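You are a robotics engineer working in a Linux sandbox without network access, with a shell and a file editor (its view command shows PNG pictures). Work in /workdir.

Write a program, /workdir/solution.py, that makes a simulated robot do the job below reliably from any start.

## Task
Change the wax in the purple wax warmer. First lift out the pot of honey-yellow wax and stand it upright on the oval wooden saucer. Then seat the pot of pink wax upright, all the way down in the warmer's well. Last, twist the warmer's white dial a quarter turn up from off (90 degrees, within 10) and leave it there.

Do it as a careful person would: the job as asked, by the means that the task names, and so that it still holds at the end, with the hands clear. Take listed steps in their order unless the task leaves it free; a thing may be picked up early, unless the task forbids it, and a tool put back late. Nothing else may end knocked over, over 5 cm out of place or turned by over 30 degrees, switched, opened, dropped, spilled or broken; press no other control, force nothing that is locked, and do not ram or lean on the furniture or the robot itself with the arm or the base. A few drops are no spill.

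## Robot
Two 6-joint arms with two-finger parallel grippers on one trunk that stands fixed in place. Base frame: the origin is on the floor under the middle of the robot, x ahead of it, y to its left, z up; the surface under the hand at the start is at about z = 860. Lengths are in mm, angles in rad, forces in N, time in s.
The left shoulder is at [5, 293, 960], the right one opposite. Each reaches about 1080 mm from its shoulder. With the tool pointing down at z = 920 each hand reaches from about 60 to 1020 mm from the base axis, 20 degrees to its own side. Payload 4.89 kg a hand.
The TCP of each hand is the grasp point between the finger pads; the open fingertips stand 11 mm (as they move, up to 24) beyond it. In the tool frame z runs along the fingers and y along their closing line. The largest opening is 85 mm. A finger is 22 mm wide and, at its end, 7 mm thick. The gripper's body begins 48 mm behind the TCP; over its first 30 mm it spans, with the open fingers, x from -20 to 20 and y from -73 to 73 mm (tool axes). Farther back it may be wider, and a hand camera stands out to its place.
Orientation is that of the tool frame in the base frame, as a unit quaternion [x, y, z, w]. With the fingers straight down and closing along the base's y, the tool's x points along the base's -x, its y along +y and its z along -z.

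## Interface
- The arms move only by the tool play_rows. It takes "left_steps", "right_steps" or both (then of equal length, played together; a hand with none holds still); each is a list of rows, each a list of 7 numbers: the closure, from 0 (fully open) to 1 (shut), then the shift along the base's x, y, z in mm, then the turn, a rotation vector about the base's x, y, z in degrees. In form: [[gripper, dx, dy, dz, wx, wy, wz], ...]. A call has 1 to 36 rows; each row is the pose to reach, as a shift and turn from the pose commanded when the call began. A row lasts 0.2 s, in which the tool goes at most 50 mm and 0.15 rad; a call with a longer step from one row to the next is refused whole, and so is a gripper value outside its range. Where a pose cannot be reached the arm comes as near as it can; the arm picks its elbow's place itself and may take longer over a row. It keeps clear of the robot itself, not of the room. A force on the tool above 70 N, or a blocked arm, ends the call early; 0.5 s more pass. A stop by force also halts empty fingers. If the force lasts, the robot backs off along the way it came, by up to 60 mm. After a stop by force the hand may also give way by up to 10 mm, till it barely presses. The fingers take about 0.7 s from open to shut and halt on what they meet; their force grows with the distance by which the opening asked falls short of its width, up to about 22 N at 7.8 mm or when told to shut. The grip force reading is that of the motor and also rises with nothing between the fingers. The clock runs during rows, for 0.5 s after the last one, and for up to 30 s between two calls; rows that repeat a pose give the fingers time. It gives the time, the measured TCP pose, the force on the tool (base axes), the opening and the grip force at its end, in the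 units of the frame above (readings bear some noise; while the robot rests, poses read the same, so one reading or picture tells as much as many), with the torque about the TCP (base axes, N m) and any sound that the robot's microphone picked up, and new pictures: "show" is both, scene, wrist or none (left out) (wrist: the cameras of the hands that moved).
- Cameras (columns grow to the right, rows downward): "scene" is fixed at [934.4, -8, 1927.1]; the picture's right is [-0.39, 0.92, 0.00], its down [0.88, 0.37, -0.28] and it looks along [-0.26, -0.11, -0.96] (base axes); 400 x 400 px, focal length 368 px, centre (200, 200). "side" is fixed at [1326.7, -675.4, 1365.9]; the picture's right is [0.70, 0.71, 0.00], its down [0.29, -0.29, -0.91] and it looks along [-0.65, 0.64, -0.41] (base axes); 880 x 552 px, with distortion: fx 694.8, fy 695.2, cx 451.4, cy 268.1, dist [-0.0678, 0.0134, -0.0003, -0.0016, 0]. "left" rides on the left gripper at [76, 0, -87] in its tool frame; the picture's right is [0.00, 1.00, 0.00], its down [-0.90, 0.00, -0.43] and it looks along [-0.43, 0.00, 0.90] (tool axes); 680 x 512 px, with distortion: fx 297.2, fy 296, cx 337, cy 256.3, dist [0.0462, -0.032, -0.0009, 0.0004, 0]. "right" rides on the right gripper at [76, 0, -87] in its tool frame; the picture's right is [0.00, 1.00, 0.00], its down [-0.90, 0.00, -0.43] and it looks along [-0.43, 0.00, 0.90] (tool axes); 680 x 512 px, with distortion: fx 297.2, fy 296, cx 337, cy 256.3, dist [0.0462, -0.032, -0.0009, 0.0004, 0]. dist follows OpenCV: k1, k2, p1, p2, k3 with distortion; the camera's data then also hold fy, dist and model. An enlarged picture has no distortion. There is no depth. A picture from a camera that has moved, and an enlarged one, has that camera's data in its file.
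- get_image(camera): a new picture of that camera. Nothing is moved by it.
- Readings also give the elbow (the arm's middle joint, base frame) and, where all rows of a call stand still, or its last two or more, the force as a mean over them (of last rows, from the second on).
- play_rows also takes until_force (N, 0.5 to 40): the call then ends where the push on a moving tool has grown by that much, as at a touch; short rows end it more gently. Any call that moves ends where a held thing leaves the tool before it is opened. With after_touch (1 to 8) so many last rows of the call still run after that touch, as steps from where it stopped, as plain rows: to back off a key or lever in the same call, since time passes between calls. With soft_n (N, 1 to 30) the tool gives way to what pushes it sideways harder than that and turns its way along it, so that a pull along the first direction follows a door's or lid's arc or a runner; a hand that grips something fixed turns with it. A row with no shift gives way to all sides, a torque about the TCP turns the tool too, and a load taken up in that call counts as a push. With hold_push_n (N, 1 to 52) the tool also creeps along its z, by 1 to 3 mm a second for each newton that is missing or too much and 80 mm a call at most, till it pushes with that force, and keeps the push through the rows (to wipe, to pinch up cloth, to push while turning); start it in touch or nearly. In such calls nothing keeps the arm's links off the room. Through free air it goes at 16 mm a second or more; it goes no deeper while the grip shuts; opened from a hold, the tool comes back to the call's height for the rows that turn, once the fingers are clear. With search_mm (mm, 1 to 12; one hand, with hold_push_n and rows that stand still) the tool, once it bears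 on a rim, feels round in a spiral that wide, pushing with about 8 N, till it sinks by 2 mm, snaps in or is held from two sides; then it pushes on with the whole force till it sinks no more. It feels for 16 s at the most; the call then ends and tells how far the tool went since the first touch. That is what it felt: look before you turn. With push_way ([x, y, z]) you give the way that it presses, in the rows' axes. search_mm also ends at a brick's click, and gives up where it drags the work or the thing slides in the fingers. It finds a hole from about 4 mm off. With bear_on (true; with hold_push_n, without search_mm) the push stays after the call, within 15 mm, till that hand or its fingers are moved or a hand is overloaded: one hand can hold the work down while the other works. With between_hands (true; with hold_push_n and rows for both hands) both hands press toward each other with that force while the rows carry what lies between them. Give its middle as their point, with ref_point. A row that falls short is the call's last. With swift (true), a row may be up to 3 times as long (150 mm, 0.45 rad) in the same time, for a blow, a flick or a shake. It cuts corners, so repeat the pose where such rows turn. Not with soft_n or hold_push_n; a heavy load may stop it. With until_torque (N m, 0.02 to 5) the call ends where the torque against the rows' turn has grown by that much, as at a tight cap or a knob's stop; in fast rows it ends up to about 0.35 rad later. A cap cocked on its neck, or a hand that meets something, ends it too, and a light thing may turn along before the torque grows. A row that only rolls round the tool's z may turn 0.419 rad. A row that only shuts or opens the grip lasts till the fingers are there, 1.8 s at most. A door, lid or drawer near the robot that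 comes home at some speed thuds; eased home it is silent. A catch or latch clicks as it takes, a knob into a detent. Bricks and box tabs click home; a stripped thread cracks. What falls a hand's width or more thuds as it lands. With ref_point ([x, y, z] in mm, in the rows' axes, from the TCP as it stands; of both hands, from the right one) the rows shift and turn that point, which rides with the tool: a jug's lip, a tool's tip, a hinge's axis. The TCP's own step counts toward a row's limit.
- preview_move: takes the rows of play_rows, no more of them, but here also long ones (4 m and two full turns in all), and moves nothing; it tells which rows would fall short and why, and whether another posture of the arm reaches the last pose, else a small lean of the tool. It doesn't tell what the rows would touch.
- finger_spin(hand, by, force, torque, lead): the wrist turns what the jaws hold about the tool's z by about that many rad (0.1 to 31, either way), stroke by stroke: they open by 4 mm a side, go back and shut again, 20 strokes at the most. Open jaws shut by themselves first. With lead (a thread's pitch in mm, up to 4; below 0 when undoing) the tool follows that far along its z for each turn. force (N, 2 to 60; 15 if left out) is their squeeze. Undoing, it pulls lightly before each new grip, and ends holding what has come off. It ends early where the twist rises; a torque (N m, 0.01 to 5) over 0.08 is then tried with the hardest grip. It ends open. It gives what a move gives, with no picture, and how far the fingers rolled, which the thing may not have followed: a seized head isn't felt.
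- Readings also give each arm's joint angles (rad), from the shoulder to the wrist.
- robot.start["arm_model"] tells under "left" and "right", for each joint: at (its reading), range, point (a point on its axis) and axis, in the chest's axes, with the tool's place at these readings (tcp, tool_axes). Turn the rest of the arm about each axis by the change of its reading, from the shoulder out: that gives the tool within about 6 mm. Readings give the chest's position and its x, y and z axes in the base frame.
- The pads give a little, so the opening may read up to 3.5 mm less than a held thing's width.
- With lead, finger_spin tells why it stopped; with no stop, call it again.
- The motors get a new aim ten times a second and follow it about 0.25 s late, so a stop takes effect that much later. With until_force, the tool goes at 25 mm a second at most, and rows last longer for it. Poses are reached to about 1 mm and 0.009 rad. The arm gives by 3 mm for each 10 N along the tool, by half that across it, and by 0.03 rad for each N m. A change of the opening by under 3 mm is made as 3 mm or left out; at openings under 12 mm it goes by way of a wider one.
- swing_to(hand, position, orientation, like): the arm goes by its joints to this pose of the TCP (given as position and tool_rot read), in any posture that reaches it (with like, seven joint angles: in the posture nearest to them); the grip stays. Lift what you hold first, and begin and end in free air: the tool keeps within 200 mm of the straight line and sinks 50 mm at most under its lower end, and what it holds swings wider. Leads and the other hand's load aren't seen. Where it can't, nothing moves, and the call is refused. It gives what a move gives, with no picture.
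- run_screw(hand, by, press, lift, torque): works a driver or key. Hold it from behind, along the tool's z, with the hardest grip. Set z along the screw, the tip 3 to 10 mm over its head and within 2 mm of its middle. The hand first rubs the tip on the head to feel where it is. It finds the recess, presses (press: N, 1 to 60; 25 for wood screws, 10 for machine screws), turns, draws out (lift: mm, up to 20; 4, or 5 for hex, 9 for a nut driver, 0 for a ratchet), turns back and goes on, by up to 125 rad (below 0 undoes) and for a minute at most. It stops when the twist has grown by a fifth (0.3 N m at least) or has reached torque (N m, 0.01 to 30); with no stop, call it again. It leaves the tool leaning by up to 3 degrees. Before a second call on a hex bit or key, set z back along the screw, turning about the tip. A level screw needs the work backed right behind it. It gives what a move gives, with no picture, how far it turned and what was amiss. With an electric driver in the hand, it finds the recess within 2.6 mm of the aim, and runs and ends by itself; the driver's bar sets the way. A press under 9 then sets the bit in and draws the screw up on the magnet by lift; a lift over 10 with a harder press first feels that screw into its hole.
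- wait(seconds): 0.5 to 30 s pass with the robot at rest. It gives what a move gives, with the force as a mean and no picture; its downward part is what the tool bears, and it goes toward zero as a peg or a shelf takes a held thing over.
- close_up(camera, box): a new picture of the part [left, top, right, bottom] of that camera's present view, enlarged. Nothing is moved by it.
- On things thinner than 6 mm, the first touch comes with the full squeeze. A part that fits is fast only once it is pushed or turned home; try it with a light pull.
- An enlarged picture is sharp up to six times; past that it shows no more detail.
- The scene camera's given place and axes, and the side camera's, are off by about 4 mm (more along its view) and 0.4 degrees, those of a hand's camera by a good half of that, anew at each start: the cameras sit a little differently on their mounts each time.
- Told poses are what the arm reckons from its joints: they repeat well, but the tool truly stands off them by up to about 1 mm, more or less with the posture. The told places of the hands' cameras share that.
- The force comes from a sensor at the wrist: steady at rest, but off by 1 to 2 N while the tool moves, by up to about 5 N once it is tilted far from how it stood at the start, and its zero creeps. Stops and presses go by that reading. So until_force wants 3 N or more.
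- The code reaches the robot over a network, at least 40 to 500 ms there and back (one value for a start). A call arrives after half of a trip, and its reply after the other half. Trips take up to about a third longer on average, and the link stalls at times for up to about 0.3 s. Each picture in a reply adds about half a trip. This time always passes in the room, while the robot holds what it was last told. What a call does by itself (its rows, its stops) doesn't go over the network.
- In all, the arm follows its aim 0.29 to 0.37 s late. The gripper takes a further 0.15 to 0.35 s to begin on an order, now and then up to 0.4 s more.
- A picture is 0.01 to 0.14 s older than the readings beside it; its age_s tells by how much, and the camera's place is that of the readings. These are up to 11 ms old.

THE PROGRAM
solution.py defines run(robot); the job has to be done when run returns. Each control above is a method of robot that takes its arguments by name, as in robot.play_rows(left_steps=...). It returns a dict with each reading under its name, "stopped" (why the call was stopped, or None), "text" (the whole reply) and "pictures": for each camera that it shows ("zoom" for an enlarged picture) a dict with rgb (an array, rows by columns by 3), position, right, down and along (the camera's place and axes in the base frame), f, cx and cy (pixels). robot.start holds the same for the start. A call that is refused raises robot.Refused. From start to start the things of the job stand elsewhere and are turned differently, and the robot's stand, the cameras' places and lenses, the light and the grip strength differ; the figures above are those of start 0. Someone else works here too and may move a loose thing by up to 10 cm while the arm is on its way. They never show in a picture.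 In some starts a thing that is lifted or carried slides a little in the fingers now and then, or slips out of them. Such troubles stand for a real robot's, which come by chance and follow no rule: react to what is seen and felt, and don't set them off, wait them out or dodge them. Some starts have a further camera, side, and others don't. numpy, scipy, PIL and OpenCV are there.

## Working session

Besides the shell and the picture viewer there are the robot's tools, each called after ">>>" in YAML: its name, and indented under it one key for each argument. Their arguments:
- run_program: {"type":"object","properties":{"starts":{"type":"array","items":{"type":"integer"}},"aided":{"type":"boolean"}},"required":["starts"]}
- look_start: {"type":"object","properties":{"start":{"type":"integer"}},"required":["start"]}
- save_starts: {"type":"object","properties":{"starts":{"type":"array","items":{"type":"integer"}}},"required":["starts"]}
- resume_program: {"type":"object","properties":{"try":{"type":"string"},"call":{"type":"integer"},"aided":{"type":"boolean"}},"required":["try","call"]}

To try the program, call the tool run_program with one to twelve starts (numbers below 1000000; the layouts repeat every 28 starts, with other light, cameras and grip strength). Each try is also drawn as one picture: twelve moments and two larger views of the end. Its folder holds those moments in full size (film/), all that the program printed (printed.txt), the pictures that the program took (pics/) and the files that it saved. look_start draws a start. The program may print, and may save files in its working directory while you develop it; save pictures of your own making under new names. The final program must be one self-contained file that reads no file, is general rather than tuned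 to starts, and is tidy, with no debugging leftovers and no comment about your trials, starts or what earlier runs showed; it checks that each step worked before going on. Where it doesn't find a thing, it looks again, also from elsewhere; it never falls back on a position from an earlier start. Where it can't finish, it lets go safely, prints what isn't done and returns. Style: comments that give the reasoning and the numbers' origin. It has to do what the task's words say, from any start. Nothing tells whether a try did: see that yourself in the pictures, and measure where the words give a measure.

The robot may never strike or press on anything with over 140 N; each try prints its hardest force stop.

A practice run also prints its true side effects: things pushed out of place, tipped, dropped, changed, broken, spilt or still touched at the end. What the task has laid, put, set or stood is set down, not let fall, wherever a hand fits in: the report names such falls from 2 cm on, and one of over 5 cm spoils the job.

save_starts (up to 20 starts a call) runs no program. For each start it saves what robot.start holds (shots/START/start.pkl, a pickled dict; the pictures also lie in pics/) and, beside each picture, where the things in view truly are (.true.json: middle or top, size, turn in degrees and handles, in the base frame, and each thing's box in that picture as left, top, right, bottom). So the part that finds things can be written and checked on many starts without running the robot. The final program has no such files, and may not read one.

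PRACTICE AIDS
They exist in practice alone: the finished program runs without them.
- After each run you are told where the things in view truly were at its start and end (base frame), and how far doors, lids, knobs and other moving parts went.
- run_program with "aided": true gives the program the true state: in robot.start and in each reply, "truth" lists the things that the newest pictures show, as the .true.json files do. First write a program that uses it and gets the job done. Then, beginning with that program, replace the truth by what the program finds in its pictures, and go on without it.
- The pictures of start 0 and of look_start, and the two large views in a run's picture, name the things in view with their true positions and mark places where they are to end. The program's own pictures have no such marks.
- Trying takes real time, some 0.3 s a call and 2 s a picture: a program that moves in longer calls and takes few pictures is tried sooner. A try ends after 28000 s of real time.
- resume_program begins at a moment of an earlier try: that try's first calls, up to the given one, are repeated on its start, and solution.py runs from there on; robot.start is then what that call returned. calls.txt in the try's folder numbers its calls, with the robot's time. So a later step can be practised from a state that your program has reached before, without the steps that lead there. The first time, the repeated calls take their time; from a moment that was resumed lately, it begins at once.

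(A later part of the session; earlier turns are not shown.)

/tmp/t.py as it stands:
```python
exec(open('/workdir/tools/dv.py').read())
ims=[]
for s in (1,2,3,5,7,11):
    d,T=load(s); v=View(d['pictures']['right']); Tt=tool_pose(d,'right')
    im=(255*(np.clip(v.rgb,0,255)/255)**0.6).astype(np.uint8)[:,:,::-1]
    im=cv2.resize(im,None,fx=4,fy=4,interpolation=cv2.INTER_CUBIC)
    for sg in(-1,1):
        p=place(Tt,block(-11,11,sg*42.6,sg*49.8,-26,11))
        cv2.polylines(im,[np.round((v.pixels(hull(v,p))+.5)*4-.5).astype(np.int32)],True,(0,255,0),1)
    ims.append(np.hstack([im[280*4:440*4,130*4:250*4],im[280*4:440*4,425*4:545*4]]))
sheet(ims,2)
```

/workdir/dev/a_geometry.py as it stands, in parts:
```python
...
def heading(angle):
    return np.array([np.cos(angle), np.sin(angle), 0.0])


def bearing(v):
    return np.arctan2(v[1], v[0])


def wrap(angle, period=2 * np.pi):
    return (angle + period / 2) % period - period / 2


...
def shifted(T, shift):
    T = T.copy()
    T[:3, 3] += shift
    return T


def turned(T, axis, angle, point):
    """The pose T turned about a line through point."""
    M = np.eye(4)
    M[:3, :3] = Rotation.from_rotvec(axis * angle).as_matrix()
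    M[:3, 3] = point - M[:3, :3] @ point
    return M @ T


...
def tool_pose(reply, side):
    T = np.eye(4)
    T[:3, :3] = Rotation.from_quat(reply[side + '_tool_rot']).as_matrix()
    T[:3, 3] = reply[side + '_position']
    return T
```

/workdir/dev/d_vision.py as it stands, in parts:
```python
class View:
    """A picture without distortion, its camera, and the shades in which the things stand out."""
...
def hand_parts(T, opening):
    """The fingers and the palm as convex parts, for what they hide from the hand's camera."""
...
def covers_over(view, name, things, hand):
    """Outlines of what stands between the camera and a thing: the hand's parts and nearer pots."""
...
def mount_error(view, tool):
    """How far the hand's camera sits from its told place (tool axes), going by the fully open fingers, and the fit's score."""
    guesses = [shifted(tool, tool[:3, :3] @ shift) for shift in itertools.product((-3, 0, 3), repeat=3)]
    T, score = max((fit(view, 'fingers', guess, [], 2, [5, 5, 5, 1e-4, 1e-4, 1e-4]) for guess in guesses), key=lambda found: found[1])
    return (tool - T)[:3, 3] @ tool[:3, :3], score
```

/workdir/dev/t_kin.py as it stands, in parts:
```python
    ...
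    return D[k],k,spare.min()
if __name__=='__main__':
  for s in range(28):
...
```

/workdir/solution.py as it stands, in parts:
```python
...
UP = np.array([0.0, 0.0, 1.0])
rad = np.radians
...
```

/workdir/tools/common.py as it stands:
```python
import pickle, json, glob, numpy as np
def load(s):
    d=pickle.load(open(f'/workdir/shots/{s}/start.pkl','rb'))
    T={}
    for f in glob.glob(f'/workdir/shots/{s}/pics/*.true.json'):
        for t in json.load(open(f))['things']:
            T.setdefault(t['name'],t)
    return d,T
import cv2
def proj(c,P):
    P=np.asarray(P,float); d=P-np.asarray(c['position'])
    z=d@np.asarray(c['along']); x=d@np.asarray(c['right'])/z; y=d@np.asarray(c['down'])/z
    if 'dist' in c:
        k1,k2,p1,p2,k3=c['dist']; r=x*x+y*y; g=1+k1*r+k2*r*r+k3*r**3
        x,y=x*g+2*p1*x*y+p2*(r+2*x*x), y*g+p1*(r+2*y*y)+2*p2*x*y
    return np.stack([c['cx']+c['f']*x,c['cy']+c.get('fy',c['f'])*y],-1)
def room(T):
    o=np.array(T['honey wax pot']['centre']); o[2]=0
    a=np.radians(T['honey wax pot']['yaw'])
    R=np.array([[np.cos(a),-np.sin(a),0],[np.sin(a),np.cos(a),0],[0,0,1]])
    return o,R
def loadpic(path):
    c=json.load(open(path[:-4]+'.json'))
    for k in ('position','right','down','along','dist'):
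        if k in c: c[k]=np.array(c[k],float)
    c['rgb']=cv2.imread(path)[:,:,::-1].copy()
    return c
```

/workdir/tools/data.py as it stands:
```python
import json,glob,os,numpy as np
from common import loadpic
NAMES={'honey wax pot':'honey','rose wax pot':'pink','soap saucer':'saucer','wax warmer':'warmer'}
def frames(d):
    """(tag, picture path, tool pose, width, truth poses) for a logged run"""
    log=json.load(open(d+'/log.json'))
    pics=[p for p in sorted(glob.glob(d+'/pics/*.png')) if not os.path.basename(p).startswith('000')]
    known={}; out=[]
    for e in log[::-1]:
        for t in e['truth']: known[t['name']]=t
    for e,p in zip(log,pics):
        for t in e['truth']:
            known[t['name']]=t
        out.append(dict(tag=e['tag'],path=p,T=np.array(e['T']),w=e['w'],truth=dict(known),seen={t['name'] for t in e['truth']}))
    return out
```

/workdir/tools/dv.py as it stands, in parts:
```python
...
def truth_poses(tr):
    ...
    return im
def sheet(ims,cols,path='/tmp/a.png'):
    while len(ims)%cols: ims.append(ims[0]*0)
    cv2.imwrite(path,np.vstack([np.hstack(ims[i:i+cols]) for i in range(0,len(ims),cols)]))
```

```bash
cd /workdir/dev; python - <<'E'
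s=open('/tmp/t.py').read() if False else '''exec(open('/workdir/tools/dv.py').read())
import time
np.set_printoptions(precision=2,suppress=True,linewidth=190)
def err(n,T,G):
    return np.r_[(T-G)[:3,3],np.degrees(wrap(bearing(T[:3,0])-bearing(G[:3,0]),2*np.pi if n=='warmer' else np.pi)),np.degrees(np.arccos(min(T[2,2],1)))]
rng=np.random.default_rng(0); R={}; D={}
cases=[('honey view','warmer'),('honey view','honey'),('honey pre','honey'),('honey lifted','warmer'),('honey over','saucer'),('honey released','honey'),('honey released','saucer'),('pink view','pink'),('pink pre','pink'),('pink lifted','warmer'),('pink over','warmer'),('pink low','warmer'),('pink released','pink'),('pink released','warmer'),('dial far','warmer'),('dial pre','warmer'),('end','warmer')]
held=[(n+' '+t,n) for n in('honey','pink') for t in('shut','lifted','over','low','down')]
for s in (1,2,3,5,7,10,11,22):
    side='left' if s==10 else 'right'; d,_=load(s); e,_=mount_error(View(d['pictures'][side]),tool_pose(d,side))
    for f in frames(f'/workdir/runs/005_start{s}'):
        if s==22 and f['tag']=='pink over' or 'zoom' in f['tag']: continue
        v=View(loadpic(f['path']),f['T'][:3,:3]@e); th=truth_poses(f['truth']); hand=hand_parts(f['T'],f['w']); got={}
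        for tag,n in cases+held:
            if tag!=f['tag']: continue
            cov=covers_over(v,n,th,hand); inhand=(tag,n) in held
            for k in range(6):
                a=rng.uniform(0,7); coarse='view' in tag or n=='saucer'
                if inhand: g=shifted(th[n],(-4,-2,0,2,4,6)[k]*f['T'][:3,2])
                elif coarse: g=shifted(turned(th[n],UP,rad(rng.uniform(-2,2)),th[n][:3,3]),heading(a)*12)
                else: g=shifted(turned(th[n],UP,rad(rng.uniform(-1,1)),th[n][:3,3]),heading(a)*3)
                t0=time.time(); T,sc=fit(v,n,g,cov,15 if coarse else 6,[20,20,20,.1,.1,.2] if inhand else [50,50,1,.004,.004,1] if coarse else [10,10,1,.004,.004,.03]); t0=time.time()-t0
                R.setdefault((tag,n),[]).append(np.r_[err(n,T,th[n]),sc,t0,s]); got.setdefault(n,[]).append((T-th[n])[:3,3])
        if f['tag'] in('pink over','pink low'): D.setdefault(f['tag'],[]).append(np.median(got['pink'],0)-np.median(got['warmer'],0))
for k in R:
    a=np.array(R[k]); bad=np.linalg.norm(a[:,:3],axis=1)>4; g=a[~bad]
    print('%-24s'%' '.join(k),'rms',np.sqrt((g[:,:5]**2).mean(0)).round(1),'max',abs(g[:,:5]).max(0).round(1),'score',np.percentile(g[:,5],[0,50]),'bad',bad.sum(),np.sort(a[bad,5])[-3:],set(a[bad,7].astype(int).tolist()))
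for k in D: print(k,np.array(D[k]).round(1).tolist())
'''
open('/tmp/t.py','w').write(s)
E
python /tmp/t.py
```

```text
honey view warmer        rms [0.8 1.2 0.3 0.2 0.1] max [1.8 2.1 0.6 0.5 0.1] score [0.81 0.93] bad 0 [] set()
honey view honey         rms [0.9 1.1 0.5 0.4 0. ] max [1.9 2.  0.7 0.6 0. ] score [0.66 0.71] bad 1 [0.36] {2}
honey pre honey          rms [0.9 0.8 0.7 0.4 0. ] max [1.4 1.4 1.1 0.8 0. ] score [0.69 0.71] bad 0 [] set()
honey shut honey         rms [2.  2.5 0.7 0.7 1.9] max [2.9 3.8 1.3 1.6 2.4] score [0.6  0.63] bad 33 [0.7  0.71 0.71] {1, 2, 3, 5, 7, 10, 11, 22}
honey lifted warmer      rms [0.8 1.  0.3 0.2 0. ] max [1.4 1.9 0.7 0.6 0.1] score [0.72 0.83] bad 0 [] set()
honey lifted honey       rms [0.9 0.9 0.6 0.6 0.6] max [1.4 1.5 1.4 0.9 1.1] score [0.89 0.92] bad 0 [] set()
honey over saucer        rms [1.1 1.4 0.  1.  0. ] max [2.  2.5 0.1 1.8 0. ] score [0.83 1.  ] bad 0 [] set()
honey over honey         rms [1.3 1.1 1.  0.5 0.8] max [2.  2.7 2.5 0.9 1.8] score [0.8  0.86] bad 0 [] set()
honey low honey          rms [1.1 1.1 1.  0.5 0.9] max [2.  2.9 2.3 0.8 1.9] score [0.85 0.89] bad 0 [] set()
honey down honey         rms [1.3 1.1 1.  0.5 0.8] max [2.1 2.6 2.1 0.9 1.6] score [0.83 0.89] bad 0 [] set()
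honey released honey     rms [0.8 1.1 0.5 0.4 0. ] max [1.3 1.7 1.  0.9 0.1] score [0.81 0.85] bad 0 [] set()
honey released saucer    rms [1.3 1.5 0.  1.9 0. ] max [2.5 2.9 0.1 6.  0. ] score [0. 1.] bad 13 [0. 0. 0.] {1, 2, 3, 5, 7, 10, 11, 22}
pink view pink           rms [0.8 0.7 0.2 0.4 0. ] max [1.6 1.3 0.4 0.8 0. ] score [0.68 0.82] bad 0 [] set()
pink pre pink            rms [0.7 0.7 0.5 0.3 0.1] max [1.5 1.4 0.9 0.8 0.1] score [0.78 0.83] bad 0 [] set()
pink shut pink           rms [0.7 0.9 0.8 0.4 0.7] max [1.4 1.4 1.6 0.7 1.2] score [0.77 0.89] bad 0 [] set()
pink lifted warmer       rms [2.  1.4 0.3 0.5 0. ] max [3.  3.  0.8 0.9 0. ] score [0.   0.38] bad 0 [] set()
pink lifted pink         rms [0.5 0.8 0.8 0.5 1.1] max [1.  1.6 1.6 1.  2.4] score [0.78 0.88] bad 0 [] set()
pink over warmer         rms [0.8 0.9 0.2 0.3 0.1] max [1.6 1.9 0.3 0.7 0.1] score [0.58 0.79] bad 0 [] set()
pink over pink           rms [0.7 1.  0.6 0.6 0.7] max [1.1 1.9 1.  0.9 1.1] score [0.79 0.92] bad 0 [] set()
pink low warmer          rms [0.8 1.  0.2 0.4 0.1] max [1.6 2.2 0.5 1.2 0.1] score [0.68 0.82] bad 0 [] set()
pink low pink            rms [0.6 1.2 1.3 0.4 1.1] max [1.  2.1 2.9 0.8 2.4] score [0.79 0.9 ] bad 0 [] set()
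pink down pink           rms [1.8 1.6 1.5 0.6 1.7] max [3.7 3.1 2.5 1.7 2.3] score [0.49 0.72] bad 9 [0.68 0.68 0.68] {10, 5}
pink released pink       rms [0.8 0.6 0.5 0.4 0. ] max [1.6 0.9 0.7 1.  0. ] score [0.6  0.67] bad 0 [] set()
pink released warmer     rms [0.8 1.  0.3 0.4 0.1] max [1.7 1.7 0.5 1.2 0.1] score [0.75 0.86] bad 0 [] set()
dial far warmer          rms [1.4 1.  0.3 0.3 0. ] max [2.4 1.6 0.6 0.4 0. ] score [0.56 0.71] bad 0 [] set()
dial pre warmer          rms [1.3 1.1 0.2 0.4 0. ] max [3.  1.8 0.4 0.9 0. ] score [0.44 0.5 ] bad 0 [] set()
end warmer               rms [1.2 1.5 0.5 0.4 0. ] max [1.7 2.7 0.8 0.8 0. ] score [0.57 0.78] bad 0 [] set()
pink over [[0.9, -0.1, -0.5], [-0.0, -0.0, 0.5], [0.3, 0.1, 0.2], [-0.6, -1.0, 0.1], [-0.6, 0.2, -0.8], [-0.3, 0.7, -0.2], [-0.2, -1.5, 0.7]]
pink low [[0.5, -0.1, -1.2], [0.5, 0.2, 0.1], [0.4, 0.2, 0.5], [-0.6, -0.2, -0.4], [-0.1, -0.1, -1.0], [-0.6, 0.6, -0.2], [-0.6, -2.1, 2.8]]
```

```bash
cd /workdir; for s in 11 22; do grep -B3 ROUND runs/006_start$s/out.txt | grep -E "ROUND|stopped" | cut -c1-110; done; for s in 1 2 3 5 7 10 11 22; do grep -E -A2 "^(honey|pink) pre" runs/005_start$s/printed.txt | grep "  t" | cut -c1-120; done | awk 'NR%2==1'; grep -n "OPENING\|opening\|-9\| 9\*\|7\*" dev/x_job3.py | head; python - <<'E'
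import sys; sys.path.insert(0,'/workdir/tools')
from common import *
print({load(s)[1]['rose wax pot']['foot_top_z'][0] for s in range(40)})
E
```

```text
  t 10.4 n14 pos [ 653.8 -184.3  963.8] err 3.3 0.003 w 22.0 F [ 0.7 -2.7 -0.8] stopped in row 14 (right hand)
ROUND 0 38 [-1.6 -1.8 -4.2] 12.7
  t 61.8 n14 pos [ 653.9 -183.7  963.5] err 4.7 0.006 w 22.0 F [ 0.8 -2.2 -1.8] stopped in row 14 (right hand)
ROUND 1 38 [-0.2 -1.8 -2.4] 63.9
  t 113.1 n14 pos [ 655.6 -183.   963.9] err 5.4 0.004 w 22.0 F [ 0.5 -1.1 -1.1] stopped in row 14 (right hand
ROUND 2 55 [-0.6 -0.7 -2.9] 115.4
  t 166.2 n14 pos [ 658.3 -179.3  963.6] err 3.3 0.005 w 21.6 F [ 0.3 -2.4 -0.5] stopped in row 14 (right hand
ROUND 3 38 [ 0.3 -1.9 -4.7] 168.7
  t 217.8 n14 pos [ 658.1 -179.5  963.8] err 5.4 0.002 w 22.0 F [ 0.2 -2.1 -0.9] stopped in row 14 (right hand
ROUND 4 55 [ 0.1 -0.8 -3.1] 220.1
  t 270.6 n14 pos [ 662.4 -178.1  963.7] err 3.2 0.002 w 22.0 F [-0.1 -2.4 -1.6] stopped in row 14 (right hand
ROUND 5 38 [-0.2 -1.6 -4.4] 272.7
  t 320.6 n14 pos [ 663.2 -176.1  963.7] err 3.7 0.007 w 22.0 F [ 0.1 -2.2 -1.4] stopped in row 14 (right hand
ROUND 6 38 [-0.3 -0.8 -4. ] 322.8
  t 346.3 n14 pos [ 662.8 -175.5  963.8] err 3.6 0.010 w 22.0 F [-0.3 -2.  -1.9] stopped in row 14 (right hand
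ROUND 7 38 [-0.4 -1.7 -4.6] 348.4
  t 7.2 n14 pos [ 710.9 -286.5  964.8] err 6.1 0.006 w 22.1 F [ 0.2 -2.7 -2.8] stopped in row 14 (right hand):
ROUND 0 38 [ 0.6  1.1 -2.3] 9.2
  t 49.4 n14 pos [ 712.2 -284.2  964.9] err 5.8 0.007 w 22.1 F [ 0.2 -2.9 -2.7] stopped in row 14 (right hand)
ROUND 1 38 [-0.3  1.1 -1. ] 51.5
  t 90.5 n14 pos [ 714.6 -283.   965.4] err 7.1 0.003 w 22.1 F [-0.2 -2.4 -1.8] stopped in row 14 (right hand)
ROUND 2 55 [ 1.   0.8 -1.5] 92.5
  t 132.4 n14 pos [ 716.1 -280.5  964.9] err 5.1 0.004 w 21.6 F [ 0.2 -2.7 -2.2] stopped in row 14 (right hand
ROUND 3 38 [ 0.8  1.  -4.6] 134.2
  t 164.2 n14 pos [ 725.1 -265.   964.7] err 6.5 0.007 w 22.1 F [-1.4 -0.9 -4.1] stopped in row 14 (right hand
ROUND 4 55 [ 0.3 -1.6 -2. ] 166.2
  t 192.2 n14 pos [ 718.1 -258.6  964.6] err 5.3 0.003 w 21.6 F [ 0.7 -2.4 -2.2] stopped in row 14 (right hand
ROUND 5 38 [-1.6  0.5 -2.4] 194.3
  t 233.7 n14 pos [ 721.3 -257.9  964.6] err 5.4 0.002 w 21.6 F [ 0.  -2.8 -2.4] stopped in row 14 (right hand
ROUND 6 38 [ 0.4  1.3 -2.8] 235.5
  t 253.2 n14 pos [ 709.2 -279.3  964.2] err 4.7 0.003 w 22.1 F [-0.4 -1.7 -5.5] stopped in row 14 (right hand
ROUND 7 38 [-0.6 -1.4 -4. ] 256.1
  t 9.9 n13 pos [ 997.4 -147.2  999. ] err 1.0 0.008 w 26.1 F [-0.2 -0.5  2.6] 
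  t 45.6 n13 pos [ 743.1 -406.   966.2] err 1.1 0.005 w 25.7 F [-1.3 -1.8  2.8] 
  t 11.5 n12 pos [1068.9 -147.2 1000.3] err 2.1 0.009 w 26.0 F [-0.9 -1.5  3.7] 
  t 49.8 n12 pos [ 896.5 -223.3  966.3] err 1.0 0.009 w 25.6 F [ 0.8 -0.9  2.4] 
  t 12.4 n12 pos [1032.4 -183.7 1000.2] err 2.3 0.006 w 25.6 F [-0.8 -1.5  4. ] 
  t 56.3 n13 pos [ 832.7 -268.8  966.5] err 1.4 0.008 w 25.9 F [-2.  -0.4  2.7] 
  t 11.2 n13 pos [1033.2 -112.9  999.4] err 1.4 0.003 w 25.6 F [-3.4 -0.4  4.8] 
  t 46.1 n13 pos [ 842.4 -173.5  965.6] err 0.5 0.008 w 26.0 F [-2.6 -0.7  2.9] 
  t 13.2 n12 pos [1032.6 -112.8  999.5] err 1.6 0.004 w 26.0 F [-1.2 -0.8  3. ] 
  t 57.2 n13 pos [ 884.3 -202.8  965.9] err 0.8 0.006 w 26.0 F [-2.3  0.4  3.3] 
  t 11.2 n12 pos [ 810.3  699.1 1000.5] err 3.4 0.009 w 25.6 F [ 0.6 -1.5  1.8] stopped in row 12 (left hand): the force
  t 51.2 n12 pos [811.5 274.2 966.8] err 1.9 0.003 w 25.6 F [-0.6 -1.8  2.6] 
  t 14.8 n13 pos [1032.9 -112.8 1000.2] err 2.1 0.005 w 26.5 F [-0.9 -3.5  0.5] 
  t 59.3 n13 pos [ 650.6 -186.4  965.3] err 0.3 0.004 w 26.0 F [-0.2 -2.5 -0.1] 
  t 12.3 n12 pos [1069.2 -147.7  999. ] err 0.8 0.007 w 26.0 F [-1.5 -2.7 -5. ] 
  t 54.4 n12 pos [ 709.5 -289.5  965.3] err 0.1 0.004 w 26.0 F [-0.6 -0.7 -4.8] 
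6:        self.opening = 85.0
17:        rows = [[1 - self.opening / 85, *(T[:3, 3] - self.T[:3, 3]),
39:    def grip(self, opening):
40:        self.opening = opening
79:        m,way=route(room,h.T,T,h.opening); h.follow(way[1:])
86:        h.opening=22
{860.0}
```

```bash
mkdir -p /workdir/src && cd /workdir/src && cat > 1_basics.py <<'E'
"""Change the wax: honey pot out of the warmer and on to the saucer, pink pot into the well, dial a quarter turn up.

The things are found by their colour, and placed by fitting their known outlines to the edges in a picture: first
from the scene camera, then from the hand's camera just before each grasp and each set-down. One arm does all the
work. It takes the pots by their bails with slanting fingers, as the warmer stands under a shelf and near the end
of its reach, and it carries them low, so that a pot that slips has not far to fall.

Lengths are in mm and angles in rad. Poses are 4 x 4 matrices in the base frame. A thing's frame has its origin
under the thing's middle and z up; a pot's x runs along its bail, the warmer's y from its dial to the wall.
"""
import copy
import itertools
from collections import namedtuple

import cv2
import numpy as np
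from scipy.spatial.transform import Rotation

rad = np.radians
UP = np.array([0.0, 0.0, 1.0])

# From the description of the robot.
COUNTER = 860.0
WIDE_OPEN = 85.0
FINGERTIP, FINGER_WIDTH, FINGER_THICKNESS = 24.0, 22.0, 7.0

# Sizes of the things, measured in the hand camera's pictures.
POT_RADIUS, POT_RIM, POT_HEIGHT = 49.0, 76.0, 109.0
BAR = np.array([0.0, 0.0, 106.0])               # the middle of the bail's straight top
WARMER_RADIUS, WARMER_TOP = 73.5, 105.0
PANEL_FACE, DIAL_FACE, DIAL_HEIGHT = -84.0, -103.5, 38.0
SEATS = {'warmer': 34.0, 'saucer': 9.0}         # how high above the counter a pot stands in or on them
POTS = ('honey', 'pink')
TITLES = {'honey': 'pot of honey wax', 'pink': 'pot of pink wax', 'warmer': 'warmer', 'saucer': 'saucer'}


class Setback(Exception):
    """A step went wrong in a way that a new attempt may mend."""


class Trouble(Exception):
    """The job can't be taken further."""


# ---------------------------------------------------------------------------------------------------- geometry

def unit(v):
    return v / (np.linalg.norm(v, axis=-1, keepdims=True) + 1e-12)


def heading(angle):
    return np.array([np.cos(angle), np.sin(angle), 0.0])


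def bearing(v):
    return np.arctan2(v[1], v[0])


def pose(position, y, z):
    """A pose from its place and its y and z axes."""
    T = np.eye(4)
    T[:3] = np.column_stack([np.cross(y, z), y, z, position])
    return T


def standing(x, y, z, yaw):
    """The pose of an upright thing."""
    return pose([x, y, z], heading(yaw + np.pi / 2), UP)


def place(T, points):
    """Points of the frame T, in the base frame."""
    return np.asarray(points, float) @ T[:3, :3].T + T[:3, 3]


def shifted(T, shift):
    T = T.copy()
    T[:3, 3] += shift
    return T


def backed(T, distance):
    """A tool pose drawn back along its fingers."""
    return shifted(T, -distance * T[:3, 2])


def raised_to(T, height):
    return shifted(T, (height - T[2, 3]) * UP)


def turned(T, rotation_vector, point):
    """The pose T turned about a line through point."""
    M = np.eye(4)
    M[:3, :3] = Rotation.from_rotvec(rotation_vector).as_matrix()
    M[:3, 3] = point - M[:3, :3] @ point
    return M @ T


def tilt(T):
    return np.arccos(np.clip(T[2, 2], -1, 1))


def righted(T, point):
    """The pose T set upright by the shortest turn about a point of its own."""
    return turned(T, tilt(T) * unit(np.cross(T[:3, 2], UP)), place(T, point))


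def gap(A, B):
    """Distance and angle between two poses."""
    cosine = (np.trace(B[:3, :3] @ A[:3, :3].T) - 1) / 2
    return np.linalg.norm(B[:3, 3] - A[:3, 3]), np.arccos(np.clip(cosine, -1, 1))


def apart(A, B):
    """The level distance between two poses."""
    return np.linalg.norm(B[:2, 3] - A[:2, 3])


def between(A, B, shares):
    """Poses at the given shares of the straight way from A to B."""
    turn = Rotation.from_matrix(B[:3, :3] @ A[:3, :3].T).as_rotvec()
    T = np.tile(np.eye(4), (len(shares), 1, 1))
    T[:, :3, :3] = Rotation.from_rotvec(np.outer(shares, turn)).as_matrix() @ A[:3, :3]
    T[:, :3, 3] = A[:3, 3] + np.outer(shares, B[:3, 3] - A[:3, 3])
    return T


def along(*poses):
    """Poses on the way through the given ones, close enough together to check the way for room."""
    way = [poses[0][None]]
    for A, B in zip(poses, poses[1:]):
        distance, angle = gap(A, B)
        count = int(np.ceil(max(distance / 30, angle / 0.15, 1)))
        way.append(between(A, B, np.arange(1, count + 1) / count))
    return np.concatenate(way)


def ring(radius, z, count=32):
    angles = np.arange(count) * 2 * np.pi / count
    return np.column_stack([radius * np.cos(angles), radius * np.sin(angles), np.full(count, float(z))])


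def block(x0, x1, y0, y1, z0, z1):
    return np.array(list(itertools.product((x0, x1), (y0, y1), (z0, z1))), float)


E
cat > 3_room.py <<'E'
# ------------------------------------------------------------------------------------------------ arm and room

def hand_balls(opening):
    """The gripper as balls (x, y, z, radius) in the tool frame: its body, the camera, and the two fingers."""
    balls = [(0, 0, z, 42) for z in (-222, -190, -160, -130, -100)]
    balls += [(82, 0, -98, 30), (55, 0, -115, 15), (-48, 0, -115, 22)]
    half = opening / 2
    for s, x in itertools.product((-1, 1), (-7, 7)):
        balls += [(x, s * (half + 4), z, 5) for z in (-8, 6, 19)]
        balls += [(x, s * y, z, radius) for y, z, radius in (
            (half + 11, -20, 10), (half + 23, -29, 10), (half / 2 + 42, -48, 10), (58, -70, 12), (25, -60, 20))]
    return np.array(balls, float)


class Arm:
    """Where an arm's links are for a tool pose, with elbow and wrist folded the way they are at the start."""

    WRIST_LINK, TOOL_LENGTH = 100.0, 242.0      # between the arm model's last joints, and from there to the TCP

    def __init__(self, start, side):
        model = start['arm_model'][side]
        point = np.array(model['point']) + start['chest position']
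        normal = np.array(model['axis'][1])
        self.shoulder = point[0]
        self.offset = (point[5] - point[0]) @ normal
        self.upper, self.fore = (np.linalg.norm(np.cross(link, normal))
                                 for link in (point[3] - point[1], point[4] - point[3]))
        self.roll_limit = model['range'][6][1]

    def plane(self, T):
        """For tool poses T: the wrist's centre, the normal of the arm's upright plane, and the last joint's angle."""
        centre = T[:, :3, 3] - self.TOOL_LENGTH * T[:, :3, 2]
        flat = centre[:, :2] - self.shoulder[:2]
        pan = bearing(flat.T) - np.arcsin(np.clip(self.offset / np.linalg.norm(flat, axis=1), -1, 1))
        normal = np.column_stack([-np.sin(pan), np.cos(pan), np.zeros(len(T))])
        roll = np.arctan2(np.sum(normal * T[:, :3, 0], 1), np.sum(normal * T[:, :3, 1], 1))
        return centre, normal, roll

    def posture(self, T, opening):
        """For tool poses T: the centres of balls that enclose arm and hand, their radii, and the spare reach."""
        centre, normal, roll = self.plane(T)
        out, inward, fingers = np.cross(normal, UP), np.sign(self.offset) * normal, T[:, :3, 2]
        link = unit(np.cross(fingers, normal))
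        wrist = centre - self.WRIST_LINK * link - self.offset * normal
        ahead, above = np.sum((wrist - self.shoulder) * out, 1), wrist[:, 2] - self.shoulder[2]
        span = np.hypot(ahead, above)
        lean = np.arctan2(ahead, above) - np.arccos(np.clip(
            (self.upper ** 2 + span ** 2 - self.fore ** 2) / (2 * self.upper * span), -1, 1))
        elbow = self.shoulder + self.upper * (np.sin(lean)[:, None] * out + np.cos(lean)[:, None] * UP)
        # Besides the stretched arm, the folded arm, the last joint's stop and the wrist's singular pose set
        # limits; the factors turn each into something like mm.
        spare = np.min([self.upper + self.fore - span, (ahead - 170) / 2,
                        (self.roll_limit - 0.1 - np.abs(roll)) * 100,
                        (0.9 - np.abs(np.sum(fingers * normal, 1))) * 300], axis=0)
        links = [(self.shoulder + 138 * inward, elbow + 138 * inward, 8, 60),     # ends, number of balls, radius
                 (elbow + 138 * inward, elbow + 20 * inward, 3, 60),
                 (elbow + 7 * inward, wrist + 7 * inward, 11, 43),
                 (wrist - 13 * inward, wrist + 134 * inward, 5, 44),
                 (wrist + 134 * inward - 12 * link, centre + 12 * link, 4, 44),
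                 (centre - 15 * fingers, centre, 2, 44)]
        hand = hand_balls(opening)
        balls = [np.linspace(a, b, count, axis=1) for a, b, count, _ in links]
        balls.append(np.einsum('nij,kj->nki', T[:, :3, :3], hand[:, :3]) + T[:, None, :3, 3])
        radii = [np.full(count, float(radius)) for _, _, count, radius in links] + [hand[:, 3]]
        return np.concatenate(balls, axis=1), np.concatenate(radii), spare

    def sweep(self, A, B):
        """A straight way from A to B on which the last joint turns evenly, so that it stays in its range."""
        roll_a, roll_b = self.plane(np.array([A, B]))[2]
        count = int(np.ceil(max(gap(A, B)[0] / 30, gap(A, B)[1] / 0.12, abs(roll_b - roll_a) / 0.12, 1)))
        shares = np.linspace(0, 1, count + 1)
        T = between(A, B, shares)
        T[:, :3, 2] = fingers = unit(A[:3, 2] + np.outer(shares, B[:3, 2] - A[:3, 2]))
        x = unit(np.cross(self.plane(T)[1], fingers))
        roll = (roll_a + shares * (roll_b - roll_a))[:, None]
        T[:, :3, 1] = np.cos(roll) * np.cross(fingers, x) - np.sin(roll) * x
        T[:, :3, 0] = np.cross(T[:, :3, 1], fingers)
        return T


# The rest of the workplace as boxes (x0, x1, y0, y1, z0, z1) about the warmer, measured in the scene and side
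# cameras' pictures. They only tell where the arm must not go; the things of the job are always looked for.
FITTINGS = {
    'fridge': (-575, -365, -165, 115, 0, 275),
    'steamer': (-280, -160, -115, 90, 0, 225),
    'nail lamp': (125, 335, -85, 85, 0, 105),
    'mirror and bottles': (380, 900, -230, 180, 0, 340),
    'shelf': (-590, 140, 20, 180, 380, 640),
    'wall': (-2000, 2000, 130, 900, -860, 2000),
    'cup': (-256, -184, -246, -174, 0, 87),
    'jar': (-410, -350, -260, -200, 0, 50),
    'nail strips': (75, 410, -245, -185, 0, 18),
}
COUNTER_BOX = (-610, 900, -550, 180, -860, 0)

# More room than this counts for nothing in a plan. The hand has to work close to the counter, the warmer and the
# pot that it takes; those are known to a millimetre or two, so room from them counts threefold.
ENOUGH, WELL_KNOWN = 24.0, 3.0

# A carried pot's foot stays this far above and beside things: a slide in the fingers can let it down by 15 mm.
CARRY_GAP = 23.0
CARRY_LOW = SEATS['saucer'] + CARRY_GAP


class Solid(namedtuple('Solid', 'frame box radius bore weight', defaults=(0.0, -np.inf, 1.0))):
    """A box in a frame, widened sideways by radius (which makes a can of a line), with a round hole of radius bore."""

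    def distance(self, P):
        Q = (P - self.frame[:3, 3]) @ self.frame[:3, :3]
        outside = np.maximum(np.maximum(self.box[0::2] - Q, Q - self.box[1::2]), 0)
        flat = np.hypot(outside[..., 0], outside[..., 1])
        return np.hypot(np.maximum(np.maximum(flat - self.radius, self.bore - flat), 0), outside[..., 2])


class Room:
    """What stands around the working arm, and how much room a pose of it leaves."""

    def __init__(self, things, arm, idle_arm, idle_pose):
        self.things, self.arm = things, arm
        self.frame = things['warmer']
        balls, radii, _ = idle_arm.posture(idle_pose[None], WIDE_OPEN)
        self.idle_balls, self.idle_radii = balls[0, radii >= 10], radii[radii >= 10]

    def without(self, name):
        """The room as it is once this pot is in the hand."""
        room = copy.copy(self)
        room.things = {other: T for other, T in self.things.items() if other != name}
        return room

    def solids(self, taking=None):
        """Everything that stands on the counter; taking names the pot or dial that the fingers may reach into."""
        warmer = self.things['warmer']
        solids = [Solid(self.frame, box) for box in FITTINGS.values()]
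        solids.append(Solid(warmer, (0, 0, 0, 0, 0, WARMER_TOP), WARMER_RADIUS, POT_RADIUS, WELL_KNOWN))
        if taking != 'dial':
            solids.append(Solid(warmer, (-42, 42, PANEL_FACE, -60, 0, 89), weight=WELL_KNOWN))
            solids.append(Solid(warmer, (-14, 14, DIAL_FACE, -60, 0, DIAL_HEIGHT + 14), weight=WELL_KNOWN))
        for name, T in self.things.items():
            if name == taking:
                solids.append(Solid(T, (0, 0, 0, 0, 0, POT_RIM), POT_RADIUS, POT_RADIUS - 2, WELL_KNOWN))
                solids += [Solid(T, (x, x, 0, 0, POT_RIM, BAR[2] - 5), 5, weight=WELL_KNOWN) for x in (-44, 44)]
            elif name in POTS:
                solids.append(Solid(T, (0, 0, 0, 0, 0, POT_HEIGHT), POT_RADIUS + 3))
        return solids

    def margin(self, poses, opening, taking=None):
        """For each tool pose, the least of the arm's clearances and its spare reach."""
        balls, radii, spare = self.arm.posture(np.asarray(poses), opening)
        solids = self.solids(taking) + [Solid(self.frame, COUNTER_BOX, weight=WELL_KNOWN)]
        margins = [solid.weight * (solid.distance(balls) - radii).min(1) for solid in solids]
        large = radii >= 30
        between_arms = (np.linalg.norm(balls[:, large, None] - self.idle_balls, axis=-1)
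                        - radii[large, None] - self.idle_radii)
        # The robot keeps its arms some way apart by itself, and would fall short of a pose for that.
        return np.min(margins + [spare + 5, between_arms.min((1, 2)) - 15], axis=0)

    def carry_height(self, P):
        """How high above the counter a pot's foot has to be over the points P of the counter."""
        height = np.full(P.shape[:-1], CARRY_LOW)
        for solid in self.solids():
            near = solid.distance(P) < POT_RADIUS + CARRY_GAP
            height[near] = np.maximum(height[near], solid.box[5] + CARRY_GAP)
        return np.where(Solid(self.things['warmer'], (0,) * 6).distance(P) < POT_RADIUS, WARMER_TOP + CARRY_GAP, height)

    def near_edge(self, P):
        """Whether a pot that fell at the points P could go over the counter's edge."""
        x0, x1, y0, y1 = COUNTER_BOX[:4]
        return Solid(self.frame, (x0, x1, y0 + POT_RADIUS, y1, -1, 1)).distance(P) > 0


E
cat > 4_plan.py <<'E'
# ---------------------------------------------------------------------------------------------------- planning

# The bar is 6 mm thick and the dial 27. The fingers open no wider than the aim needs, because the lower finger
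# has only the 30 mm between bar and rim to work in.
BAIL_OPENING, DIAL_OPENING = 17.0, 46.0

# How the bail is taken: the fingers' slope and compass direction, the side of the camera (1 or -1), and how far at
# most the fingertips reach past the bar.
Style = namedtuple('Style', 'pitch azimuth flip bite')


def bail_grasp(pot, style):
    """The tool pose with the middle of the bar as deep between the pads as it goes with the fingertips above the rim."""
    fingers = np.cos(style.pitch) * heading(style.azimuth) - np.sin(style.pitch) * UP
    T = pose(place(pot, BAR), style.flip * unit(np.cross(pot[:3, 0], fingers)), fingers)
    x, y, z = np.abs(pot[:3, 2] @ T[:3, :3])
    headroom = BAR[2] - POT_RIM - 1.5 - x * FINGER_WIDTH / 2 - y * (BAIL_OPENING / 2 + FINGER_THICKNESS)
    return backed(T, FINGERTIP - min(style.bite, headroom / max(z, 0.01)))


def viewpoint(grasp):
    """From where the hand's camera sees a whole pot past the fingers."""
    return shifted(backed(grasp, 115), 25 * UP - 25 * grasp[:3, 0])


def approach(grasp):
    """The poses that the open hand passes on its way to a bail and away from it."""
    return [viewpoint(grasp), backed(grasp, 60), backed(grasp, 30), grasp]


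def carry_path(room, start, seat):
    """Places of a pot's foot from above start to above seat, on the curve that keeps it low and away from the edge."""
    start, end = (np.array([*point[:2], COUNTER]) for point in (start, seat))
    span = np.linalg.norm(end - start)
    bends = (start + end) / 2 + span * np.array(list(itertools.product(*[np.linspace(-1, 1, 17)] * 2, [0])))
    s = np.linspace(0, 1, 3 + int(span / 18))[:, None]
    curves = (1 - s) ** 2 * start + 2 * s * (1 - s) * bends[:, None] + s ** 2 * end
    needed = room.carry_height(curves)
    # A stretch over something tall, or along the edge, counts as about seven times as long.
    toll = 1 + (needed - CARRY_LOW) / 15 + 6 * room.near_edge(curves)
    best = np.argmin(np.sum(np.linalg.norm(np.diff(curves, axis=1), axis=-1) * (toll[:, 1:] + toll[:, :-1]), axis=1))
    # The pot rises one place ahead of an obstacle and sinks one place after it. At the end it hovers high enough
    # for the camera to see the saucer under it.
    padded = np.pad(needed[best], 1, mode='edge')
    height = np.max([padded[:-2], padded[1:-1], padded[2:]], axis=0)
    height[-1] = max(height[-1], seat[2] - COUNTER + 45)
    return curves[best] + np.outer(height, UP)


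def plan_carry(room, pot, load, path, seat, to_beat=-np.inf):
    """The merit and the poses of the best carry along path for an upright pot that has the pose load in the tool frame.

    What is free is how far the pot is turned on the way. The merit is the margin, less a little for the turn.
    """
    best = (to_beat, None)
    for spin in rad(sorted(range(-135, 136, 15), key=abs)):
        cost = 1.5 * abs(spin)
        if ENOUGH - cost <= best[0]:
            break
        yaws = bearing(pot[:3, 0]) + np.linspace(0, spin, len(path))
        down = standing(*seat, yaws[-1]) @ np.linalg.inv(load)
        margin = min(room.margin(approach(down), BAIL_OPENING).min(), ENOUGH)
        if margin - cost > best[0]:
            way = np.array([standing(*point, yaw) for point, yaw in zip(path, yaws)])
            margin = min(margin, room.margin(way @ np.linalg.inv(load), 0).min())
            if margin - cost > best[0]:
                best = (margin - cost, way)
    return best


def plan_transfer(room, name, seat):
    """The style of grasp and the pot's poses, from its lifting on, that leave the most room from pick to release."""
    pot, rest = room.things[name], room.without(name)
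    path = carry_path(rest, place(pot, BAR), seat)
    # A pot that leans is first raised as it is, and then set upright about its bar.
    raised = shifted(pot, path[0] + BAR - place(pot, BAR))
    upright = righted(raised, BAR)
    outward = bearing(pot[:3, 3] - room.arm.shoulder)
    leaning = tilt(pot) > rad(4)
    picks = []
    for pitch, swing, flip, bite in itertools.product(
            rad(range(20, 86, 8) if leaning else (35, 38, 42, 48, 56)), rad(np.arange(-90, 91, 7.5)), (1, -1),
            (27, 14) if leaning else (27,)):
        style = Style(pitch, outward + swing, flip, bite)
        grasp = bail_grasp(pot, style)
        across = np.linalg.norm(np.cross(grasp[:3, 2], pot[:3, 0]))
        if across > 0.65 and grasp[:3, 2] @ pot[:3, 2] < 0:
            # Best is a deep grip square to the bar, pointing away from the shoulder.
            depth = FINGERTIP + (grasp[:3, 3] - place(pot, BAR)) @ grasp[:3, 2]
            picks.append((style, grasp, 10 * across + 0.8 * depth - abs(swing)))
    styles, grasps, likings = zip(*picks)
    loads = np.linalg.inv(grasps) @ pot
    margins = np.min([room.margin([T for grasp in grasps for T in approach(grasp)], BAIL_OPENING, name).reshape(-1, 4).min(1),
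                      rest.margin(raised @ np.linalg.inv(loads), 0), rest.margin(upright @ np.linalg.inv(loads), 0),
                      np.full(len(picks), ENOUGH)], axis=0)
    best = (-np.inf, None)
    for k in np.argsort(-margins - likings):
        if margins[k] + likings[k] <= best[0] or margins[k] < 3:
            break
        merit, way = plan_carry(rest, upright, loads[k], path, seat, max(best[0] - likings[k], 0))
        if way is not None:
            best = (min(merit, margins[k]) + likings[k], (styles[k], [raised, *way]))
    if best[1] is None:
        raise Trouble(f'there is no room to move the {TITLES[name]}')
    return best[1]


def dial_grasp(warmer, lean, roll):
    """The tool pose that holds the dial from the front and above.

    lean is the fingers' angle to the dial's axis and roll the hand's angle about it. The fingertips' near corner
    stays 4 mm off the panel and 5 mm past the axis, so that the pads close on the dial's full width.
    """
    right, axis = warmer[:3, 0], warmer[:3, 1]
    fingers = np.cos(lean) * axis - np.sin(lean) * UP
    toward_panel = np.cos(lean) * UP + np.sin(lean) * axis
    corner = place(warmer, [0, PANEL_FACE - 4, DIAL_HEIGHT - 5])
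    T = pose(corner - (FINGERTIP - 1) * fingers - FINGER_WIDTH / 2 * toward_panel, -right, fingers)
    return turned(T, roll * axis, place(warmer, DIAL_HEIGHT * UP))


def plan_stroke(room, wanted):
    """Lean, first roll and angle of a stroke that turns the dial by wanted, or by the largest part of it that has room."""
    warmer, options = room.things['warmer'], []
    fewest = int(np.ceil(abs(wanted) / rad(52)))        # the slanting hand swings too wide in a longer stroke
    for strokes, lean, middle in itertools.product((fewest, fewest + 1), rad(range(40, 66, 5)), rad(range(-40, 41, 5))):
        angle = wanted / strokes
        poses = [dial_grasp(warmer, lean, middle + share * angle) for share in (-0.5, 0, 0.5)]
        margin = room.margin(poses + [backed(T, 60) for T in poses], DIAL_OPENING, 'dial').min()
        merit = min(margin, ENOUGH) - 6 * abs(lean - rad(55)) - 3 * abs(middle) - 6 * strokes
        options.append((merit, margin, lean, middle - angle / 2, angle))
    _, margin, *stroke = max(options)
    if margin < 3:
        raise Trouble('there is no room to turn the dial')
    return stroke


def plan_travel(room, start, end, opening):
    """A free way for the empty hand: straight if there is room, else by way of higher poses farther from the wall."""
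    needed = min(ENOUGH, room.margin([start, end], opening).min() - 2)
    best = (-np.inf, None)
    for rise, retreat in sorted(itertools.product((0, 60, 130, 220), (0, 80, 170)), key=sum):
        level = min(start[2, 3], end[2, 3]) + rise
        first, last = (shifted(raised_to(T, max(T[2, 3], level)), -retreat * room.frame[:3, 1]) for T in (start, end))
        way = np.concatenate([along(start, first), room.arm.sweep(first, last), along(last, end)])
        margin = room.margin(way, opening).min()
        if margin > best[0]:
            best = (margin, way)
        if margin >= needed:
            break
    if best[0] < min(needed, 0):
        raise Trouble('there is no free way for the hand')
    return best[1]


E
cat > ../tools/tp.py <<'E'
import sys,time; sys.path.insert(0,'/workdir/tools')
from common import load
for p in ('1_basics','3_room','4_plan'): exec(compile(open(f'/workdir/src/{p}.py').read(),p,'exec'))
def tool_pose(reply, side):
    T = np.eye(4); T[:3, :3] = Rotation.from_quat(reply[side + '_tool_rot']).as_matrix(); T[:3, 3] = reply[side + '_position']; return T
def truth_things(T):
    f=lambda n,z:standing(*T[n]['centre'][:2],z,rad(T[n]['yaw']))
    return dict(warmer=f('honey wax pot',860),honey=f('honey wax pot',894),pink=f('rose wax pot',860),saucer=f('soap saucer',860))
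def make_room(s):
    d,T=load(s); th=truth_things(T); side,other=('left','right') if s%28==10 else ('right','left')
    return Room(th,Arm(d,side),Arm(d,other),tool_pose(d,other)),tool_pose(d,side)
if __name__=='__main__':
  tiles=[]
  for s in range(28):
    room,cur=make_room(s); th=room.things; t0=time.time(); out='%2d'%s
    im=np.full((300,400,3),255,np.uint8); inv=np.linalg.inv(room.frame); px=lambda P:np.round((place(inv,P)[...,:2]*[1,-1]+[560,140])*0.42).astype(np.int32)
    for k,b in FITTINGS.items():
        if k not in('wall','shelf'): cv2.polylines(im,[px(place(room.frame,block(*b)[[0,2,6,4]]))],True,(120,120,120))
    cv2.line(im,(0,int(690*.42)),(400,int(690*.42)),(0,0,0)); cv2.putText(im,str(s),(5,280),0,.7,(0,0,0))
    for n,r,c in(('warmer',73,(160,0,120)),('pink',49,(150,100,255)),('saucer',55,(60,170,220))): cv2.polylines(im,[px(place(th[n],ring(r,0)))],True,c,2)
    for name,base in (('honey','saucer'),('pink','warmer')):
        seat=th[base][:3,3]+SEATS[base]*UP
        st,way=plan_transfer(room,name,seat); G=bail_grasp(th[name],st); L=np.linalg.inv(G)@th[name]
        m=min(room.margin(approach(G),17,name).min(),room.without(name).margin(np.array(way)@np.linalg.inv(L),0).min())
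        op=85 if name=='honey' else 17; r=plan_travel(room,cur,viewpoint(G),op); rm=room.margin(r,op).min()
        D=raised_to(way[-1],seat[2]); m=min(m,room.without(name).margin(approach(D@np.linalg.inv(L)),17).min())
        spin=np.degrees(gap(way[0],way[-1])[1]); dep=place(L,BAR)[2]
        out+=' | m%3.0f p%2.0f xz%5.2f bar%4.1f spin%4.0f rt%3.0f/%2d'%(m,np.degrees(st.pitch),G[2,0],dep,spin,rm,len(r))
        for T in way: cv2.circle(im,px(T[:3,3]).tolist(),2,(0,160,0) if T[2,3]<900 else (255,0,0) if T[2,3]<940 else (0,0,255),-1)
        cur=viewpoint(D@np.linalg.inv(L)); th[name]=D
    lean,roll,a=plan_stroke(room,rad(90)); G=dial_grasp(th['warmer'],lean,roll)
    m=room.margin([dial_grasp(th['warmer'],lean,roll+k*a) for k in(0,.25,.5,.75,1)],46,'dial').min()
    r=plan_travel(room,cur,backed(G,60),46)
    print(out,'| m%3.0f lean%3.0f roll%4.0f a%3.0f rt%3.0f/%d %.1fs'%(m,*np.degrees([lean,roll,a]),room.margin(r,46).min(),len(r),time.time()-t0)); tiles.append(im)
  tiles+=[tiles[0]*0]*2
  cv2.imwrite('/tmp/a.png',np.vstack([np.hstack(tiles[i:i+5]) for i in range(0,30,5)]))
E
python ../tools/tp.py
```

```text
 0 | m 31 p35 xz 0.04 bar-2.8 spin  45 rt 59/26 | m 27 p35 xz-0.16 bar-0.9 spin  15 rt 36/16 | m 35 lean 55 roll -22 a 45 rt 27/12 0.9s
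 1 | m 28 p35 xz 0.01 bar-3.0 spin  30 rt 59/21 | m 26 p42 xz-0.04 bar-0.8 spin  45 rt 54/23 | m 35 lean 55 roll -22 a 45 rt 35/13 0.8s
 2 | m 22 p35 xz 0.26 bar 0.3 spin  30 rt 37/24 | m 18 p35 xz-0.39 bar 1.3 spin  45 rt 36/17 | m 35 lean 55 roll -22 a 45 rt 41/11 3.0s
 3 | m 31 p35 xz-0.01 bar-3.0 spin   0 rt 59/22 | m 25 p48 xz-0.28 bar 2.5 spin  30 rt 34/22 | m 31 lean 65 roll -22 a 45 rt 22/12 1.3s
 4 | m 22 p35 xz 0.26 bar 0.3 spin  30 rt 37/25 | m 20 p35 xz 0.09 bar-2.0 spin   0 rt 24/17 | m 34 lean 55 roll -22 a 45 rt 36/15 1.6s
 5 | m 31 p35 xz-0.04 bar-2.8 spin   0 rt 60/23 | m 27 p42 xz 0.01 bar-1.2 spin  15 rt 35/31 | m 27 lean 60 roll -22 a 45 rt 33/15 0.8s
 6 | m 31 p35 xz-0.04 bar-2.8 spin   0 rt 60/22 | m 28 p35 xz 0.02 bar-3.0 spin  30 rt 33/15 | m 24 lean 55 roll -18 a 45 rt 36/21 0.7s
 7 | m 29 p35 xz-0.04 bar-2.8 spin   0 rt 60/24 | m 26 p42 xz 0.00 bar-1.3 spin  30 rt 49/26 | m 24 lean 55 roll -18 a 45 rt 32/14 0.7s
 8 | m 22 p35 xz 0.26 bar 0.3 spin  45 rt 37/24 | m 21 p35 xz 0.15 bar-1.1 spin   0 rt 48/19 | m 34 lean 55 roll -22 a 45 rt 37/15 2.0s
 9 | m 29 p35 xz 0.01 bar-3.0 spin   0 rt 59/23 | m 25 p38 xz 0.02 bar-2.1 spin  15 rt 30/28 | m 31 lean 60 roll -18 a 45 rt 31/14 0.8s
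10 | m 25 p35 xz 0.11 bar-1.7 spin  15 rt 30/19 | m 27 p38 xz 0.02 bar-2.1 spin  75 rt  0/30 | m 11 lean 40 roll  -8 a 45 rt 39/19 1.0s
11 | m 31 p35 xz-0.04 bar-2.8 spin   0 rt 54/25 | m 31 p35 xz 0.02 bar-3.0 spin   0 rt 34/31 | m 27 lean 60 roll -22 a 45 rt 35/15 0.7s
12 | m 27 p35 xz-0.01 bar-3.0 spin  45 rt 59/26 | m 29 p35 xz-0.06 bar-2.5 spin   0 rt 12/26 | m 35 lean 55 roll -22 a 45 rt 33/19 0.9s
13 | m 29 p35 xz 0.01 bar-3.0 spin  15 rt 59/22 | m 29 p35 xz-0.06 bar-2.5 spin  15 rt 31/20 | m 35 lean 55 roll -22 a 45 rt 34/20 0.8s
14 | m 31 p35 xz-0.04 bar-2.8 spin   0 rt 60/23 | m 28 p42 xz-0.01 bar-1.2 spin  15 rt 31/31 | m 28 lean 60 roll -22 a 45 rt 32/14 0.7s
15 | m 29 p35 xz-0.01 bar-3.0 spin  15 rt 52/24 | m 27 p35 xz-0.01 bar-3.0 spin   0 rt 33/28 | m 35 lean 55 roll -22 a 45 rt 34/13 0.7s
16 | m 31 p35 xz-0.04 bar-2.8 spin   0 rt 60/23 | m 27 p38 xz-0.01 bar-2.3 spin  75 rt 34/24 | m 24 lean 55 roll -22 a 45 rt 35/14 0.8s
17 | m 29 p35 xz-0.01 bar-3.0 spin   0 rt 47/25 | m 24 p38 xz 0.04 bar-1.7 spin  30 rt 30/12 | m 30 lean 55 roll -18 a 45 rt 36/22 0.7s
18 | m 29 p35 xz 0.01 bar-3.0 spin  45 rt 41/24 | m 24 p56 xz-0.56 bar-3.0 spin   0 rt 57/18 | m 35 lean 55 roll -22 a 45 rt 30/13 0.8s
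19 | m 29 p35 xz 0.01 bar-3.0 spin  45 rt 59/21 | m 24 p56 xz-0.56 bar-2.4 spin   0 rt 68/14 | m 35 lean 55 roll -22 a 45 rt 31/13 0.8s
20 | m 31 p35 xz 0.01 bar-3.0 spin   0 rt 59/22 | m 29 p35 xz 0.00 bar-3.0 spin  30 rt 31/14 | m 30 lean 60 roll -18 a 45 rt 31/19 0.7s
21 | m 29 p35 xz 0.01 bar-3.0 spin   0 rt 59/22 | m 42 p48 xz-0.66 bar-2.9 spin   0 rt 29/18 | m 32 lean 60 roll -22 a 45 rt 37/12 0.8s
22 | m 22 p35 xz 0.26 bar 0.3 spin  45 rt 37/25 | m 21 p35 xz-0.15 bar-1.0 spin  90 rt  8/20 | m 34 lean 55 roll -22 a 45 rt 37/12 2.2s
23 | m 31 p35 xz-0.04 bar-2.8 spin  15 rt 43/25 | m 31 p35 xz 0.01 bar-3.0 spin   0 rt 38/29 | m 35 lean 55 roll -22 a 45 rt 36/14 0.8s
24 | m 31 p35 xz-0.04 bar-2.8 spin   0 rt 60/21 | m 28 p35 xz-0.01 bar-3.0 spin  15 rt 29/15 | m 26 lean 55 roll -22 a 45 rt 36/21 0.7s
25 | m 29 p35 xz-0.04 bar-2.8 spin  30 rt 58/24 | m 29 p35 xz 0.02 bar-3.0 spin  90 rt 33/22 | m 35 lean 55 roll -22 a 45 rt 35/14 0.9s
26 | m 22 p35 xz 0.26 bar 0.3 spin  30 rt 37/24 | m 21 p35 xz-0.12 bar-1.5 spin  90 rt 28/20 | m 35 lean 55 roll -22 a 45 rt 31/12 3.0s
27 | m 25 p42 xz 0.01 bar-1.2 spin  30 rt 67/23 | m 24 p35 xz 0.02 bar-3.0 spin   0 rt 41/15 | m 35 lean 55 roll -22 a 45 rt 37/22 1.4s
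```

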